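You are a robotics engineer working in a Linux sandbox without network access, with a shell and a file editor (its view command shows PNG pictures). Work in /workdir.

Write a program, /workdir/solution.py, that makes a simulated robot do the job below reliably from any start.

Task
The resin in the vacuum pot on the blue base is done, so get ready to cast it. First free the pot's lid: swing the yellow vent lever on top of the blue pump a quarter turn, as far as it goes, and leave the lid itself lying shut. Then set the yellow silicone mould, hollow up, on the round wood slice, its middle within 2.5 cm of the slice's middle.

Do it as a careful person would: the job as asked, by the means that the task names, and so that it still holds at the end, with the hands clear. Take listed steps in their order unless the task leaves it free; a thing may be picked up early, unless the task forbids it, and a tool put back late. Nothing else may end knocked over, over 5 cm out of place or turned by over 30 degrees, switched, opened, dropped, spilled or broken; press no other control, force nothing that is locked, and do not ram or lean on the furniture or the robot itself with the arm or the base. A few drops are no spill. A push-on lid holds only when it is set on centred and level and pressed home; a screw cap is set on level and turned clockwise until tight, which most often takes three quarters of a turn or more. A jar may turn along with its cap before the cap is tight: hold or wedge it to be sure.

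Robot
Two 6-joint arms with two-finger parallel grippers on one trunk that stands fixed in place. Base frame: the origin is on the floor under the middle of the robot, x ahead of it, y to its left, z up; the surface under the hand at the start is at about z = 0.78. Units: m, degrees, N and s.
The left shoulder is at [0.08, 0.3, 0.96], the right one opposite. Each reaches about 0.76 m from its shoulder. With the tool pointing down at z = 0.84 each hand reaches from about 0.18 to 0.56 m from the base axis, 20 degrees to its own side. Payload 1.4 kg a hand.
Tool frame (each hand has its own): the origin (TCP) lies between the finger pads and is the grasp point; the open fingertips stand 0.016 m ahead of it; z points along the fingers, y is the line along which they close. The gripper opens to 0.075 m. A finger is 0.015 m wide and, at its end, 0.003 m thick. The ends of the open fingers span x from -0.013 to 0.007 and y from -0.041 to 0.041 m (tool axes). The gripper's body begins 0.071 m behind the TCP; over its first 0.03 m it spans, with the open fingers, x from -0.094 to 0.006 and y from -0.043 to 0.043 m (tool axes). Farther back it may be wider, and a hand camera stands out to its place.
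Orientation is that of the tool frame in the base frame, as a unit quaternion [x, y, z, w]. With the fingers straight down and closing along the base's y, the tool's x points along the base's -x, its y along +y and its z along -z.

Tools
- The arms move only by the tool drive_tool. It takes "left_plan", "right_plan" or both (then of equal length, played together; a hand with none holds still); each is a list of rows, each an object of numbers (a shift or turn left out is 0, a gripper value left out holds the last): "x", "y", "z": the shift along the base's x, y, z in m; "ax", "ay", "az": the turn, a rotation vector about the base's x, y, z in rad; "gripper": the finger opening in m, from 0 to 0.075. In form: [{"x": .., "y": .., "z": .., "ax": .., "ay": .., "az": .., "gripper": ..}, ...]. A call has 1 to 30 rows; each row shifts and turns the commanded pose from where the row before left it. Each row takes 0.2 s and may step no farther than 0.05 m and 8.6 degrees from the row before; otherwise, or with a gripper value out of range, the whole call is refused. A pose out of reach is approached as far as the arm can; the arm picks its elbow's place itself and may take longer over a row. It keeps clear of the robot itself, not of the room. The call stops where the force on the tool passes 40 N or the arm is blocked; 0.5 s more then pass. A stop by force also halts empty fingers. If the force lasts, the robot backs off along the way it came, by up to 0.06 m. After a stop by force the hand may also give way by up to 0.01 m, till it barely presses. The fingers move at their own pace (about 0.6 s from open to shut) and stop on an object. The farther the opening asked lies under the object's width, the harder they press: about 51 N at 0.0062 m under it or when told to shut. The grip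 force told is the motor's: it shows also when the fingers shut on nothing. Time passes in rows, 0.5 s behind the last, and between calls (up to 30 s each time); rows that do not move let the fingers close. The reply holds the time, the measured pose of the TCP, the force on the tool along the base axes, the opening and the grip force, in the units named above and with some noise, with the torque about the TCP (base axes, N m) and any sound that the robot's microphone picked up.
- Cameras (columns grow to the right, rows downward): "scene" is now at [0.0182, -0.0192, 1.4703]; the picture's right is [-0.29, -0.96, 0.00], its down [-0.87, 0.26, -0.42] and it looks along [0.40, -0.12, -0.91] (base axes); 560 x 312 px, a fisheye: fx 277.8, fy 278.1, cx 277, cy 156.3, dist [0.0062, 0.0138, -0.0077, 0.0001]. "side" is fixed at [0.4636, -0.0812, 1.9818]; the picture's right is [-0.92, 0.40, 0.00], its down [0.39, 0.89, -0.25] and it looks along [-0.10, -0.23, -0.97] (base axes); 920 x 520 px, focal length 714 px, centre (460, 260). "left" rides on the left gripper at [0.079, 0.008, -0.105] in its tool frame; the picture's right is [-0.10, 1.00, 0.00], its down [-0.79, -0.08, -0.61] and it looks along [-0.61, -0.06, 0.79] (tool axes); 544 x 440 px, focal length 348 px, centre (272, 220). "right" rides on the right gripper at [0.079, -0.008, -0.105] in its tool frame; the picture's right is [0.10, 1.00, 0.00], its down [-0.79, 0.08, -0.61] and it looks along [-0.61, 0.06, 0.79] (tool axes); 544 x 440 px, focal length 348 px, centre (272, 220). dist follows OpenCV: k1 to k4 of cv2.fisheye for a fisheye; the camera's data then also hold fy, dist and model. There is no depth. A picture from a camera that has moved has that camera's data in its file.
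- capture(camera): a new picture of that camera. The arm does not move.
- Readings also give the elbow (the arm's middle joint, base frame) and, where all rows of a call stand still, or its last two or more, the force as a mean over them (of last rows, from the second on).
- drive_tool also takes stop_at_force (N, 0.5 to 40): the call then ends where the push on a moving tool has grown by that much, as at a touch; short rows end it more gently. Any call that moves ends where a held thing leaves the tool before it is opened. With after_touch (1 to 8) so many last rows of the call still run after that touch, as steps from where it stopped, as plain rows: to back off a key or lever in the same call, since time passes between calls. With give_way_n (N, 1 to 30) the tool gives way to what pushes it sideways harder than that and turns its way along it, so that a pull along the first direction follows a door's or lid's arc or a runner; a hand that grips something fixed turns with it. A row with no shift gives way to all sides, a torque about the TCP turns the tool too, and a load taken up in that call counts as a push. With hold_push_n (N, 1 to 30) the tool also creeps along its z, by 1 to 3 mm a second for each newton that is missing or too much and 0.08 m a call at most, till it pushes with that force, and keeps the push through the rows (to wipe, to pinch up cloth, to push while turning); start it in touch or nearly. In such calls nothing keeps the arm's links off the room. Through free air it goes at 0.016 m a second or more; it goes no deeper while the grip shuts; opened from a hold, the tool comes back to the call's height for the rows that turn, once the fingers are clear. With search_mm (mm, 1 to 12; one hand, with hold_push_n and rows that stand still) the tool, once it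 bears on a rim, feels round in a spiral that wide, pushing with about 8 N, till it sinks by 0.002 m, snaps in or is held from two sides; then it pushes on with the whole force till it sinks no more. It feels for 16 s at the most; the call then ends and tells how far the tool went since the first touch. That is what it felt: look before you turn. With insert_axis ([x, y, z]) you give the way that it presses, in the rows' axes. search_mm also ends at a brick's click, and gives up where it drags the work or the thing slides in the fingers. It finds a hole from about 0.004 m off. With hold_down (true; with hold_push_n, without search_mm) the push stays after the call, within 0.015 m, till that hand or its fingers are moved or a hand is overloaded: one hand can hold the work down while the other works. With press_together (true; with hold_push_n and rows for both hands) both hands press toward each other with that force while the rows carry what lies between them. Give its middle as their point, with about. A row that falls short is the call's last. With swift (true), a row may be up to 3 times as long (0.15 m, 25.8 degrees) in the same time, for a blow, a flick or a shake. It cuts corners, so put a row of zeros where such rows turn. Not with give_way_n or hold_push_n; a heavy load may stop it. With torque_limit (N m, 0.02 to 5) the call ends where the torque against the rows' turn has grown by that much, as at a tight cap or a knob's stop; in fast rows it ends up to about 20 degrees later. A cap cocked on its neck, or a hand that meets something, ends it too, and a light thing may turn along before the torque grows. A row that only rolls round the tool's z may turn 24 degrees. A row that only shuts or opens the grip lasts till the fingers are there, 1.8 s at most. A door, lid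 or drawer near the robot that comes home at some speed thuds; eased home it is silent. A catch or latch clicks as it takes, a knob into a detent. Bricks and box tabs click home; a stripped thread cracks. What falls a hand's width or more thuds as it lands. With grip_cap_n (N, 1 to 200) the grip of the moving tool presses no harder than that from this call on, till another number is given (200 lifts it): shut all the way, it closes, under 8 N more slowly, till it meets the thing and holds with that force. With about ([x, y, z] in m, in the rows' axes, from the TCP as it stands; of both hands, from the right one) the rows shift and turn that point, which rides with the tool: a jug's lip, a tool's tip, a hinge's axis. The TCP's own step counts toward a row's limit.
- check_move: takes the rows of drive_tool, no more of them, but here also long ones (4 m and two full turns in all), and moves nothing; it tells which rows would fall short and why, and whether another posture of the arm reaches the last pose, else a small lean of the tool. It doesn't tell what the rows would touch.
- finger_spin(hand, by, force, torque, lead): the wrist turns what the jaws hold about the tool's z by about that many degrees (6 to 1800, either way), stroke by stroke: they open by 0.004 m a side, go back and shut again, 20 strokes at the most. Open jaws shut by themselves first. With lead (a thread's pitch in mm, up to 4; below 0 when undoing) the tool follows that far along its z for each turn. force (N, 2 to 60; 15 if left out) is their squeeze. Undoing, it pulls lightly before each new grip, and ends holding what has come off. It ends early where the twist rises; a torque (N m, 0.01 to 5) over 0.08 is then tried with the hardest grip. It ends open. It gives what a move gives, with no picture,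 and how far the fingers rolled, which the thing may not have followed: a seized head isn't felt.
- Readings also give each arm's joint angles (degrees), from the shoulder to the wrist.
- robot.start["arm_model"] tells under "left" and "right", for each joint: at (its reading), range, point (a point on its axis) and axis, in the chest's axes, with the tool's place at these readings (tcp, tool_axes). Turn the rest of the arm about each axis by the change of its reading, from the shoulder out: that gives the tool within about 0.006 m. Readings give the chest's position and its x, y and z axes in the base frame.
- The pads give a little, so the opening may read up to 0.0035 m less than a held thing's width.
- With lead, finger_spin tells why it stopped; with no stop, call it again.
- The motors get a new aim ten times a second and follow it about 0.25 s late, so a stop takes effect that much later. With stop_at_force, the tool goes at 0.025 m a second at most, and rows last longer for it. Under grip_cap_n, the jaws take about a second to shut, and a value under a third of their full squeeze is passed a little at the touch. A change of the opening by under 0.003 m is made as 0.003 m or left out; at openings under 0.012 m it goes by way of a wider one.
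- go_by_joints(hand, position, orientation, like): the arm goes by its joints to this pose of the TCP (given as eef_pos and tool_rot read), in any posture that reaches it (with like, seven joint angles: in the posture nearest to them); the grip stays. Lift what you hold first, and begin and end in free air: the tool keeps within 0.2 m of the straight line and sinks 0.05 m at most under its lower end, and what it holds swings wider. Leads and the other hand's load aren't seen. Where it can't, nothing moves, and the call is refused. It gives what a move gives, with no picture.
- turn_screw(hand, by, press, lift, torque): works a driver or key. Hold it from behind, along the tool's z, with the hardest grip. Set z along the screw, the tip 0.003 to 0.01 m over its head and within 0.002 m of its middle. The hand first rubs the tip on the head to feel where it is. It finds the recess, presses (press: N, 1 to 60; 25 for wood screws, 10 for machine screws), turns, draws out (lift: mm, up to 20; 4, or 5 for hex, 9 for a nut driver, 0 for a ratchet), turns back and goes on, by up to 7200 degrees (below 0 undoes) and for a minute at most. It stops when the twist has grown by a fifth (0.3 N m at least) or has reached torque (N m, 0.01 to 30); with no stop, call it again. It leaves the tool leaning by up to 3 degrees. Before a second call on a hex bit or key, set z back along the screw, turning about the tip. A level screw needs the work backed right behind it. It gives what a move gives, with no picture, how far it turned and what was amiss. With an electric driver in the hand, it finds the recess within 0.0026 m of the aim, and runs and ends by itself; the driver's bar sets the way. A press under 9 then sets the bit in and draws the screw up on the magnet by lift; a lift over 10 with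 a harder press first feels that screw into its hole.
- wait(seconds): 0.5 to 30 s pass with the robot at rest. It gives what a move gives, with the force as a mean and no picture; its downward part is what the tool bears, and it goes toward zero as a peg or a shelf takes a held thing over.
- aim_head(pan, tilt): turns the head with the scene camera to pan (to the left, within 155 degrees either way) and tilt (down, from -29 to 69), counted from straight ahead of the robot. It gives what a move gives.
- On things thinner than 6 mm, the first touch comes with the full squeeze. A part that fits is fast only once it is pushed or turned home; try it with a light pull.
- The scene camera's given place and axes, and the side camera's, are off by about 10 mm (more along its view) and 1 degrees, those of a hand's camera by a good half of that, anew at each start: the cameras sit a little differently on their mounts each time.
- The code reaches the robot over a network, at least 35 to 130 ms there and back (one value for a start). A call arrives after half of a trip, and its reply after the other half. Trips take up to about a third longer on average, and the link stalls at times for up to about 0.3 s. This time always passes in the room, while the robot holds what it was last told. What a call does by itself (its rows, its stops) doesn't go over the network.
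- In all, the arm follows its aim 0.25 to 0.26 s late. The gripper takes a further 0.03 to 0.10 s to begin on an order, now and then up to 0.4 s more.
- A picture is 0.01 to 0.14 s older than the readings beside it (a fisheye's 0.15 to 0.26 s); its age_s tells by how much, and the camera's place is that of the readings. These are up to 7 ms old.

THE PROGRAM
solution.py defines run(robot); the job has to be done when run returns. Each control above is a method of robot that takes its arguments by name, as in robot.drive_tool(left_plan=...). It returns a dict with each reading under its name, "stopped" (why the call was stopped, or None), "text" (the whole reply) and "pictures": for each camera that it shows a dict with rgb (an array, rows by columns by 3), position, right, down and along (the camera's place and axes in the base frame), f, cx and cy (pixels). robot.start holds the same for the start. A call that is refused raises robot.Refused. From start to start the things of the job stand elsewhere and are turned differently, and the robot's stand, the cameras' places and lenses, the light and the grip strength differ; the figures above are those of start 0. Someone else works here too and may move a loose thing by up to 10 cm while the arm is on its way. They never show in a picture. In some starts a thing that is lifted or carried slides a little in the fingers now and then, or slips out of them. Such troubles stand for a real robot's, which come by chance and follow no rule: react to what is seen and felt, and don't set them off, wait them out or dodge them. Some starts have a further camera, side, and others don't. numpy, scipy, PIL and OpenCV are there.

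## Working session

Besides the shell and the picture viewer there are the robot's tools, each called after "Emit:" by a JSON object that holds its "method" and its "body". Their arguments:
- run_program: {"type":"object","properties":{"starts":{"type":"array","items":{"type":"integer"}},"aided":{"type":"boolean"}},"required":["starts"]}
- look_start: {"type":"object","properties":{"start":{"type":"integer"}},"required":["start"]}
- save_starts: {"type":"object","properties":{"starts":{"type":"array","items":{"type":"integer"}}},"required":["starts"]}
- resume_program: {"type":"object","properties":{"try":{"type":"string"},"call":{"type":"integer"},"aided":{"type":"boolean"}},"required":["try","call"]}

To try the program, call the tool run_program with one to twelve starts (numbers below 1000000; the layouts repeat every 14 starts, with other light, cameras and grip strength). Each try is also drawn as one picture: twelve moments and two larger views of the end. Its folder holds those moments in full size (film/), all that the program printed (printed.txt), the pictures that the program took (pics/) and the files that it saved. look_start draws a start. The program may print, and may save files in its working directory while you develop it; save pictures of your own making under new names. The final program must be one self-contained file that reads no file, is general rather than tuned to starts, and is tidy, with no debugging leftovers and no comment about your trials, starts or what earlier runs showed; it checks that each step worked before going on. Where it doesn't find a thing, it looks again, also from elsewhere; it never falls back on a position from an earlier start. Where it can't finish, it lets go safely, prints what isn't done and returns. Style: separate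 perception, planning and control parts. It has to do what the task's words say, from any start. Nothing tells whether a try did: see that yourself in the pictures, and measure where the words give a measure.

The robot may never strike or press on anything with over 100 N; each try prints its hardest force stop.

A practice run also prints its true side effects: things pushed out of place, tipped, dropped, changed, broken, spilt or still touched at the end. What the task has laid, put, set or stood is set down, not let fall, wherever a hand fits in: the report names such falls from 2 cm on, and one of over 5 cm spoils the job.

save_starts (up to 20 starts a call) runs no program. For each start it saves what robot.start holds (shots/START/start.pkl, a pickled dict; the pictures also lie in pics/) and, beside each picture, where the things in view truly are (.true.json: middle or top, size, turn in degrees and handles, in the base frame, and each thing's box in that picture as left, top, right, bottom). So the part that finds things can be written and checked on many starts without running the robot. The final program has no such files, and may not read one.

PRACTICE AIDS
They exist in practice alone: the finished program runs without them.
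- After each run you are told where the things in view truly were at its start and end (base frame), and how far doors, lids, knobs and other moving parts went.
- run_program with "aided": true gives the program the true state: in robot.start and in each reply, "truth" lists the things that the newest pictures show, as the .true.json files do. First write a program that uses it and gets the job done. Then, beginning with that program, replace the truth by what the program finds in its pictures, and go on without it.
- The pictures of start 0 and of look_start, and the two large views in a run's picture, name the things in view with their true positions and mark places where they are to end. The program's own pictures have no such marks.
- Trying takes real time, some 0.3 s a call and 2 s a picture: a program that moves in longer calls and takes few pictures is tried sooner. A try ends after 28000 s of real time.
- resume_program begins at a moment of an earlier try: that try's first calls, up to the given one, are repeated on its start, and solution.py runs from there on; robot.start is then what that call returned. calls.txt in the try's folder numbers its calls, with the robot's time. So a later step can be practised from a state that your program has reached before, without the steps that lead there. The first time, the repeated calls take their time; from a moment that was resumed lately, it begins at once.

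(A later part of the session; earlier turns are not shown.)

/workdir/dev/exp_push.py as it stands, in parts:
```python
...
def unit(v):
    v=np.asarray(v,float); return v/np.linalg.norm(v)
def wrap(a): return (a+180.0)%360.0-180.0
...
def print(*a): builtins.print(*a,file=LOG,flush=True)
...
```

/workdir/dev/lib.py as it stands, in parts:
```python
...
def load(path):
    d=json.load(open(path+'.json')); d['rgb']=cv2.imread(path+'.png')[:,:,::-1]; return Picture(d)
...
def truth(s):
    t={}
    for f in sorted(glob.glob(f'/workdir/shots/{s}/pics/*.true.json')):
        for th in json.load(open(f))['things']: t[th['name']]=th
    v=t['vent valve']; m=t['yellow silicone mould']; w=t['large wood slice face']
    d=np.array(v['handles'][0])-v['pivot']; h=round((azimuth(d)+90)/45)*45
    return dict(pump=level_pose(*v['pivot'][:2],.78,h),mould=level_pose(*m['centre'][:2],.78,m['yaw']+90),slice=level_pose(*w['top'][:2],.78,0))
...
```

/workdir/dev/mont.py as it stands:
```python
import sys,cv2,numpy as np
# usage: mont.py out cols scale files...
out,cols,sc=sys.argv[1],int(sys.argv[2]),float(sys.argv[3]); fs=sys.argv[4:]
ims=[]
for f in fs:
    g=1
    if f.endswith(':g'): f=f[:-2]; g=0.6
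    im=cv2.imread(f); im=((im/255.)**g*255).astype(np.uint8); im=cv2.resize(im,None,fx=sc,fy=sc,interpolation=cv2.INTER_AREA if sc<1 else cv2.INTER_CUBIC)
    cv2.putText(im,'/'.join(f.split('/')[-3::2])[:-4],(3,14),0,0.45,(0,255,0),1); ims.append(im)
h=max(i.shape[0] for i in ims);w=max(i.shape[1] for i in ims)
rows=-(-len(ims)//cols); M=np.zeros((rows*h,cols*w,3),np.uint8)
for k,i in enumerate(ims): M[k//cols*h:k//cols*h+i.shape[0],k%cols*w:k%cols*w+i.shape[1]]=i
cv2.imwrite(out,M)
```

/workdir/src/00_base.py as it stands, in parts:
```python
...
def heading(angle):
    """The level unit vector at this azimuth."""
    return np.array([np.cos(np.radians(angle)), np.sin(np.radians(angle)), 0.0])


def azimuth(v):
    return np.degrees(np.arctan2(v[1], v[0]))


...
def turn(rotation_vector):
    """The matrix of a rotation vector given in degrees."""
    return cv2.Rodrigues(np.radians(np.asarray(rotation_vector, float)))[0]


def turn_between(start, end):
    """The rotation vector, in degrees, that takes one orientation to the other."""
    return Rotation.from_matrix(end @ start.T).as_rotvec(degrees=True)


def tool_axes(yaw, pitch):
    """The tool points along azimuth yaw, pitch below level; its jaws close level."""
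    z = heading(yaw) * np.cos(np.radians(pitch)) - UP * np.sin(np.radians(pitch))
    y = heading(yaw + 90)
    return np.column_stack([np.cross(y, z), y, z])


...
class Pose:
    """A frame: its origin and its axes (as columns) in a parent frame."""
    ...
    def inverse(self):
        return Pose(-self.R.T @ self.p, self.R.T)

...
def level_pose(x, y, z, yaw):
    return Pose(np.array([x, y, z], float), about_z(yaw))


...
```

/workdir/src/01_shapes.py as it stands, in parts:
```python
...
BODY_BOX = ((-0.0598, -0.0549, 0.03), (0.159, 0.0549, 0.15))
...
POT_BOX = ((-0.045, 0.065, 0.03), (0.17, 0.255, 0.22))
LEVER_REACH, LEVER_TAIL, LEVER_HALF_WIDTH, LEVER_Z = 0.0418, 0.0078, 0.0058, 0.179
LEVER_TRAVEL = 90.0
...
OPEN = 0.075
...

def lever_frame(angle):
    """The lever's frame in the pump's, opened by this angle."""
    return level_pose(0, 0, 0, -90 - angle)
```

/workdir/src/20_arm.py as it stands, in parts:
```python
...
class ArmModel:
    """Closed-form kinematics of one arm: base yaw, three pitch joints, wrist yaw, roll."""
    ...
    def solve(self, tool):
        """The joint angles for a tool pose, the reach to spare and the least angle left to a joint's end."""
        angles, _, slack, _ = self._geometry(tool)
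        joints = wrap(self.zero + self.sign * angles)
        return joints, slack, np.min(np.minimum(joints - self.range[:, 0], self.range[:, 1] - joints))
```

```bash
cd /workdir/dev; cat > t_tri.py <<'E'
from lib import *
def tri(obs,frame=None):
    A=np.zeros((3,3));b=np.zeros(3);L=[]
    for s,cam,px in obs:
        pic=load(f'shots/{s}/pics/000_{cam}'); P=pic.pose
        if frame: P=truth(s)['pump'].inverse()@P
        d=P.R@pic.ray(px); M=np.eye(3)-np.outer(d,d); A+=M;b+=M@P.p;L.append((M,P.p))
    x=np.linalg.solve(A,b); return x,[round(float(np.linalg.norm(M@(x-p))),3) for M,p in L]
print('front left',tri([(3,'side',(233,82)),(34,'side',(254,368)),(1,'side',(324,294))]))
print('front right',tri([(0,'side',(543,167)),(34,'side',(643,411)),(0,'scene',(413,169))]))
print('back left',tri([(3,'side',(99,131)),(34,'side',(236,484)),(1,'side',(239,348))]))
print('lamp',tri([(34,'side',(692,117)),(3,'side',(822,421))],1), tri([(34,'side',(722,77)),(8,'scene',(368,31)),(2,'scene',(481,40)),(11,'scene',(393,69))],1))
E
python t_tri.py; cat ../runs/004_start0/printed.txt | head -30
```

```text
front left (array([0.165, 0.428, 0.86 ]), [0.004, 0.012, 0.015])
front right (array([ 0.154, -0.433,  0.851]), [0.002, 0.003, 0.002])
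back left (array([-0.058,  0.397,  0.913]), [0.008, 0.003, 0.01])
lamp (array([-0.128, -0.398,  0.464]), [0.001, 0.001]) (array([-0.042, -0.47 ,  0.46 ]), [0.01, 0.017, 0.018, 0.011])
(array([-1.5264,  0.5546,  3.7154]), array([-0.5365, -0.3111,  0.0534]))
(array([-2.3156, -2.3356, -0.4772]), array([-0.4487,  0.3852, -0.0601]))
(array([-2.9971,  1.0432,  2.9228]), array([0.1141, 0.1208, 0.1905]))
(array([-3.6943,  0.4863,  3.0456]), array([0.062 , 0.1116, 0.2905])) [-4.2  2.1 -1. ]
0 err (array([-0.522 , -1.7487, -7.5544]), array([0.4373, 0.9582, 0.0488])) force [ 6.8589 -0.495   0.8   ] now 1.4
10 err (array([ 0.861 , -3.5177, -7.5544]), array([0.0485, 0.2125, 0.0476])) force [10.6773 -0.7778  1.1   ] now 7.9
20 err (array([ 0.753 , -4.7331, -6.9544]), array([-0.2129,  0.22  ,  0.0258])) force [6.5054 0.4243 0.2   ] now 16.1
30 err (array([ 0.1729, -5.2339, -6.8544]), array([-0.3268,  0.3034, -0.2695])) force [6.8589 0.0707 0.2   ] now 23.8
45 err (array([ 0.0446, -8.6126, -7.2544]), array([-0.636 ,  0.3023, -0.4433])) force [ 6.9296 -0.9899 -0.5   ] now 29.8
60 err (array([ -1.8918, -11.2277,  -7.1544]), array([-0.7815,  0.5905, -1.0168])) force [ 6.4347 -1.2021 -1.1   ] now 38.7
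75 err (array([-2.9067, -9.5806, -7.3544]), array([-0.4661,  1.1664, -1.0593])) force [ 3.8184 -2.2627 -0.8   ] now 55.3
90 err (array([-4.1422, -9.0974, -7.9544]), array([-0.2275,  1.3127, -1.2993])) force [ 3.182  -1.3435  0.5   ] now 69.9
100 err (array([-5.6777, -7.6329, -7.9544]), array([ 0.0806,  1.6273, -1.2422])) force [ 1.9799 -1.5556 -0.3   ] now 81.1
110 err (array([-6.8132, -7.2685, -8.3544]), array([ 0.206 ,  1.8058, -1.2983])) force [ 0.4243 -2.8284 -0.4   ] now 90.0
90.0
```

```bash
cd /workdir; cat > src/21_plan.py <<'E'


@dataclass(frozen=True)
class Aim:
    """A goal for the tool: the TCP's place, and where the fingers point."""
    p: np.ndarray
    yaw: float
    pitch: float

    @classmethod
    def putting(cls, point, place, yaw, pitch):
        """The aim that puts a point of the tool at a place."""
        return cls(place - tool_axes(yaw, pitch) @ point, yaw, pitch)

    @classmethod
    def of(cls, tool):
        yaw = azimuth(tool.R[:, 1]) - 90
        return cls(tool.p, yaw, np.degrees(np.arctan2(-tool.R[2, 2], tool.R[:, 2] @ heading(yaw))))

    @property
    def pose(self):
        return Pose(self.p, tool_axes(self.yaw, self.pitch))

    def shifted(self, shift):
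        return replace(self, p=self.p + shift)


def wrist_turn(model, aim):
    """The tool's yaw counted from the direction in which the arm stretches."""
    return wrap(aim.yaw - azimuth(aim.p - model.base))


def line(model, start, end):
    """Aims along a straight move; the wrist turns the way that keeps it off its ends."""
    swing = wrap(azimuth(end.p - model.base) - azimuth(start.p - model.base))
    yaw = swing + wrist_turn(model, end) - wrist_turn(model, start)
    shares = np.linspace(0, 1, 2 + int(abs(yaw) / 45))[1:]
    return [Aim(start.p + s * (end.p - start.p), start.yaw + s * yaw, start.pitch + s * (end.pitch - start.pitch))
            for s in shares]


def tucked(model, bearing):
    """The hand drawn in, above all that stands on the table, on this side of its shoulder."""
    return Aim(model.base + 0.28 * heading(bearing) + 0.05 * UP, bearing, 65.0)


def route(model, start, end):
    """A way that draws the hand in, swings it round the shoulder and reaches out again."""
    first = azimuth(start.p - model.base)
    swing = wrap(azimuth(end.p - model.base) - first)
    arc = [tucked(model, first + s * swing) for s in np.linspace(0, 1, 2 + int(abs(swing) / 20))]
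    return line(model, start, arc[0]) + arc[1:] + line(model, arc[-1], end)


# The lever is pushed round with the inner face of the open -y finger, which stays clear of the pot.
PUSH_TIP = np.array([0.0, -OPEN / 2, 0.016])
PUSH_Z, OVERLAP, STAND_OFF, OVERSHOOT = LEVER_Z - 0.004, 0.012, 0.011, 0.018


@dataclass(frozen=True)
class Push:
    """How the hand stands for the lever: its yaw in the pump's frame and its pitch."""
    side: str
    yaw: float
    pitch: float

    def aim(self, pump, angle, gap, back=0.0):
        """The finger `gap` short of touching the lever at this angle, drawn back by `back`."""
        along, ahead = heading(-90 - angle), heading(-180 - angle)
        if angle + self.yaw < 90:
            tip = LEVER_REACH * along + OVERLAP * heading(self.yaw) - gap * heading(self.yaw + 90)
        else:
            tip = (LEVER_REACH - OVERLAP) * along - gap * ahead
        tip = tip - LEVER_HALF_WIDTH * ahead - back * heading(self.yaw) + PUSH_Z * UP
        return Aim.putting(PUSH_TIP, pump(tip), pump.yaw + self.yaw, self.pitch)

    def stroke(self, pump, angle):
        """From touching the lever to pressing it on its stop; a finger nearly square to it drags it by friction."""
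        press = np.interp(self.yaw, (10, 40), (0.008, 0.004))
        angles = np.linspace(min(angle, LEVER_TRAVEL), LEVER_TRAVEL, 10)
        return [self.aim(pump, a, -press) for a in angles] + [self.aim(pump, LEVER_TRAVEL, -OVERSHOOT)]

    def viewpoint(self, model, pump):
        """Above and before the lever, with the pump's top and front in the hand's camera."""
        place = self.aim(pump, 0, STAND_OFF, 0.06).p + 0.07 * UP
        inward = unit((model.base - place) * [1, 1, 0])
        aims = (Aim(place + step * inward, pump.yaw + self.yaw - 10, 40.0) for step in np.arange(0, 0.3, 0.005))
        return next((aim for aim in aims if model.solve(aim.pose)[1] > 0.015), None)


def plan_push(models, pump):
    """The hand and stance that reach the whole stroke, as much from the lever's side as can be."""
    def merit(push):
        ends = (push.aim(pump, 0, STAND_OFF), push.aim(pump, LEVER_TRAVEL, -OVERSHOOT))
        slack, margin = np.min([models[push.side].solve(aim.pose)[1:] for aim in ends], axis=0)
        if slack < -0.03 or margin < 3:
            return -np.inf
        return np.sqrt(60 * push.yaw) + 0.3 * push.pitch - 1500 * max(0, 0.015 - slack) - 2 * max(0, 15 - margin)

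    best = max(itertools.starmap(Push, itertools.product(models, range(2, 63, 2), range(0, 31, 5))), key=merit)
    return best if np.isfinite(merit(best)) else None


# The mould is taken across its width, with the fingertips on what it lies on.
GRASP_TIP = np.array([0.002, 0.0, 0.016])
HOVER, CARRY = 0.09, 0.016


def clearance(tool, obstacles):
    """The least distance from the hand to the obstacles, each a frame with a box in it."""
    points = tool(HAND)
    distances = []
    for frame, (low, high) in obstacles:
        local = frame.inverse()(points)
        distances.append(np.linalg.norm(np.maximum(np.maximum(low - local, local - high), 0), axis=1).min())
    return min(distances)


def comfort(model, aim, obstacles):
    """How easily the arm holds an aim and hovers above it: 1 is at ease, under 0 it cannot."""
    rates = [1.0]
    for pose in (aim.pose, aim.shifted(HOVER * UP).pose):
        _, slack, margin = model.solve(pose)
        rates += [slack / 0.05, (margin - 3) / 17, (clearance(pose, obstacles) - 0.01) / 0.03]
    return min(rates)


def plan_put(model, held, place, start, obstacles):
    """The aim that sets the tool point `held` at a place, tilted as at `start`, and its merit."""
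    def merit(aim):
        return comfort(model, aim, obstacles) - abs(wrap(aim.yaw - start.yaw)) / 600

    best = max((Aim.putting(held, place, start.yaw + yaw, start.pitch) for yaw in range(0, 360, 10)), key=merit)
    return best, merit(best)


def plan_pick(models, mould, place, obstacles):
    """The side and aim for taking the mould such that the same hand can set it down at a place."""
    options = []
    for side, flip, pitch in itertools.product(models, (0, 180), range(50, 111, 10)):
        pick = Aim.putting(GRASP_TIP, mould.p, mould.yaw + flip, pitch)
        ease = comfort(models[side], pick, obstacles[side])
        if ease > 0:
            ease = min(ease, plan_put(models[side], GRASP_TIP, place, pick, obstacles[side])[1])
            stretch = np.linalg.norm(mould.p - models[side].base) + np.linalg.norm(place - models[side].base)
            options += [(ease - abs(pitch - 85) / 150 - stretch / 2, side, pick)] * int(ease > 0)
    return max(options, key=lambda option: option[0])[1:] if options else None
E
python - <<'E'
s=open('/workdir/src/01_shapes.py').read()
s=s.replace('''

def lever_frame''','''# Outer points of the hand in the tool frame: fingertips, finger roots, palm, motor and camera.
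HAND = np.array([point for xs, ys, zs in (((-0.005, 0.006), (-0.04, 0.04), (0.016,)),
                                          ((-0.06, 0.006), (-0.07, 0.07), (-0.06,)),
                                          ((-0.094, -0.044, 0.006), (-0.055, 0.055), (-0.07, -0.1)),
                                          ((-0.08, -0.01), (-0.035, 0.035), (-0.17,)),
                                          ((0.065, 0.1), (-0.022, 0.022), (-0.13, -0.095)))
                 for point in itertools.product(xs, ys, zs)])
# The plate that the arms stand on, about the chest's frame.
CHEST_BOX = ((-0.1, -0.435, -0.13), (0.165, 0.435, -0.07))


def lever_frame''')
open('/workdir/src/01_shapes.py','w').write(s)
E
cd dev; cat > t_plan.py <<'E'
from lib import *
for s in range(14):
    d=pickle.load(open(f'shots/{s}/start.pkl','rb')); T=truth(s)
    M={k:ArmModel(d,k) for k in ('left','right')}; t=time.time()
    p=plan_push(M,T['pump']); v=p.viewpoint(M[p.side],T['pump'])
    ob=[(level_pose(0,0,.96,0),CHEST_BOX),(T['pump'],BODY_BOX),(T['pump'],POT_BOX)]
    side,pick=plan_pick(M,T['mould'],T['slice'].p+.014*UP,dict(left=ob,right=ob))
    put,m=plan_put(M[side],GRASP_TIP,T['slice'].p+.014*UP,pick,ob)
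    print(s,p,T['pump'].inverse()(v.p),'|',side,round(wrap(pick.yaw)),pick.pitch,round(comfort(M[side],pick,ob),2),'put',round(wrap(put.yaw)),round(m,2),f'{time.time()-t:.1f}s')
    st=Aim.of(Pose(np.array(d[p.side+'_eef_pos']),Rotation.from_quat(d[p.side+'_tool_rot']).as_matrix()))
    for sd,a,b in ((p.side,st,v),(side,tucked(M[side],0),pick.shifted(HOVER*UP))):
        w=[a]+route(M[sd],a,b); r=[]
        for u,x in zip(w,w[1:]):
            for f in np.linspace(0,1,8):
                P=Pose(u.p+f*(x.p-u.p),turn(f*turn_between(u.pose.R,x.pose.R))@u.pose.R); r.append((*M[sd].solve(P)[1:],clearance(P,ob[:1]),clearance(P,ob[1:])))
        print('     route min slack/margin/plate/pump',np.min(r,0))
E
python t_plan.py
```

```text
0 Push(side='right', yaw=62, pitch=30) [-0.047 -0.084  0.253] | right 30 80 1.0 put 30 1.0 0.3s
     route min slack/margin/plate/pump [ 0.056 28.918  0.133  0.089]
     route min slack/margin/plate/pump [ 0.124 30.348  0.12   0.258]
1 Push(side='left', yaw=10, pitch=10) [-0.107  0.039  0.248] | left -46 90 1.0 put -46 1.0 0.2s
     route min slack/margin/plate/pump [ 0.016 19.304  0.135  0.   ]
     route min slack/margin/plate/pump [ 0.113 27.036  0.149  0.292]
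2 Push(side='right', yaw=62, pitch=30) [-0.047 -0.084  0.253] | right 31 90 0.96 put 31 1.0 0.3s
     route min slack/margin/plate/pump [ 0.051 29.082  0.133  0.089]
     route min slack/margin/plate/pump [ 0.088 23.734  0.089  0.251]
3 Push(side='right', yaw=52, pitch=0) [-0.134 -0.107  0.245] | left -20 110 0.62 put 30 0.92 0.2s
     route min slack/margin/plate/pump [ 0.015 28.191  0.154  0.118]
     route min slack/margin/plate/pump [ 0.114 13.593  0.046  0.32 ]
4 Push(side='right', yaw=52, pitch=0) [-0.134 -0.107  0.245] | left -12 70 0.48 put -12 1.0 0.3s
     route min slack/margin/plate/pump [ 0.015 27.403  0.153  0.118]
     route min slack/margin/plate/pump [ 0.168 30.346  0.062  0.301]
5 Push(side='right', yaw=52, pitch=0) [-0.134 -0.107  0.245] | left -71 80 1.0 put -71 1.0 0.3s
     route min slack/margin/plate/pump [ 0.015 28.215  0.153  0.118]
     route min slack/margin/plate/pump [ 0.112 30.361  0.097  0.287]
6 Push(side='right', yaw=52, pitch=0) [-0.134 -0.107  0.245] | left 12 110 1.0 put 62 0.92 0.2s
     route min slack/margin/plate/pump [ 0.015 28.189  0.153  0.118]
     route min slack/margin/plate/pump [ 0.149 20.017  0.084  0.292]
7 Push(side='right', yaw=62, pitch=30) [-0.047 -0.084  0.253] | right -34 110 1.0 put -74 0.93 0.2s
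     route min slack/margin/plate/pump [ 0.055 29.103  0.133  0.089]
     route min slack/margin/plate/pump [ 0.159 21.582  0.065  0.257]
8 Push(side='right', yaw=52, pitch=0) [-0.134 -0.107  0.245] | left -21 60 1.0 put -21 1.0 0.4s
     route min slack/margin/plate/pump [ 0.015 28.297  0.154  0.118]
     route min slack/margin/plate/pump [ 0.168 30.416  0.064  0.286]
9 Push(side='right', yaw=62, pitch=30) [-0.047 -0.084  0.253] | right 43 90 0.88 put 43 1.0 0.4s
     route min slack/margin/plate/pump [ 0.095 29.134  0.132  0.089]
     route min slack/margin/plate/pump [ 0.056 18.129  0.07   0.213]
10 Push(side='right', yaw=40, pitch=0) [-0.146 -0.105  0.245] | left -47 110 0.67 put -97 0.92 0.3s
     route min slack/margin/plate/pump [ 0.016 28.101  0.153  0.127]
     route min slack/margin/plate/pump [ 0.168 22.112  0.034  0.315]
11 Push(side='right', yaw=62, pitch=30) [-0.047 -0.084  0.253] | right 62 110 0.29 put 82 0.97 0.3s
     route min slack/margin/plate/pump [ 0.051 29.06   0.133  0.089]
     route min slack/margin/plate/pump [ 0.168 19.609  0.033  0.251]
12 Push(side='right', yaw=40, pitch=0) [-0.146 -0.105  0.245] | left -108 80 1.0 put -108 1.0 0.5s
     route min slack/margin/plate/pump [ 0.016 27.747  0.153  0.127]
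     route min slack/margin/plate/pump [ 0.168 30.372  0.086  0.318]
13 Push(side='right', yaw=62, pitch=30) [-0.047 -0.084  0.253] | right 9 70 1.0 put 9 1.0 0.3s
     route min slack/margin/plate/pump [ 0.054 28.996  0.132  0.089]
     route min slack/margin/plate/pump [ 0.058 30.345  0.14   0.261]
```

```bash
cd /workdir/dev; cat > t_plan2.py <<'E'
from lib import *
s=1
d=pickle.load(open(f'shots/{s}/start.pkl','rb')); T=truth(s)
M={k:ArmModel(d,k) for k in ('left','right')}
p=plan_push(M,T['pump']); v=p.viewpoint(M[p.side],T['pump']); sd='left'
a=Aim.of(Pose(np.array(d[p.side+'_eef_pos']),Rotation.from_quat(d[p.side+'_tool_rot']).as_matrix()))
w=[a]+route(M[sd],a,v)
for u,x in zip(w,w[1:]):
    for f in np.linspace(0,1,4):
        P=Pose(u.p+f*(x.p-u.p),turn(f*turn_between(u.pose.R,x.pose.R))@u.pose.R); Q=T['pump'].inverse()(P(HAND)); low=Q[Q[:,2]<0.22]
        print(T['pump'].inverse()(P.p),round(Aim.of(P).yaw),round(clearance(P,[(T['pump'],POT_BOX)]),3),len(low) and round(np.hypot(low[:,0]-.05,low[:,1]-.16).min()-.09,3))
E
python t_plan2.py; python mont.py m0.png 2 1.2 shots/43/pics/000_side.png shots/29/pics/000_side.png shots/1/pics/000_left.png
```

```text
[-0.073  0.34   0.107] 0 0.0 0.019
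[-0.084  0.344  0.128] 12 0.013 0.035
[-0.095  0.349  0.148] 23 0.04 0.089
[-0.106  0.353  0.169] 34 0.073 0.15
[-0.106  0.353  0.169] 34 0.073 0.15
[-0.117  0.357  0.189] 46 0.088 0.158
[-0.128  0.362  0.21 ] 57 0.109 0.161
[-0.139  0.366  0.23 ] 69 0.12 0.164
[-0.139  0.366  0.23 ] 69 0.12 0.164
[-0.153  0.342  0.23 ] 63 0.125 0.164
[-0.167  0.318  0.23 ] 57 0.128 0.168
[-0.181  0.294  0.23 ] 51 0.12 0.163
[-0.181  0.294  0.23 ] 51 0.12 0.163
[-0.201  0.275  0.23 ] 46 0.127 0.164
[-0.222  0.256  0.23 ] 40 0.14 0.169
[-0.242  0.237  0.23 ] 34 0.152 0.178
[-0.242  0.237  0.23 ] 34 0.152 0.178
[-0.219  0.204  0.233] 44 0.137 0.158
[-0.197  0.171  0.236] 53 0.117 0.133
[-0.174  0.138  0.239] 62 0.099 0
[-0.174  0.138  0.239] 62 0.099 0
[-0.152  0.105  0.242] 71 0.082 0
[-0.129  0.072  0.245] 81 0.065 0
[-0.107  0.039  0.248] 90 0.051 0
```

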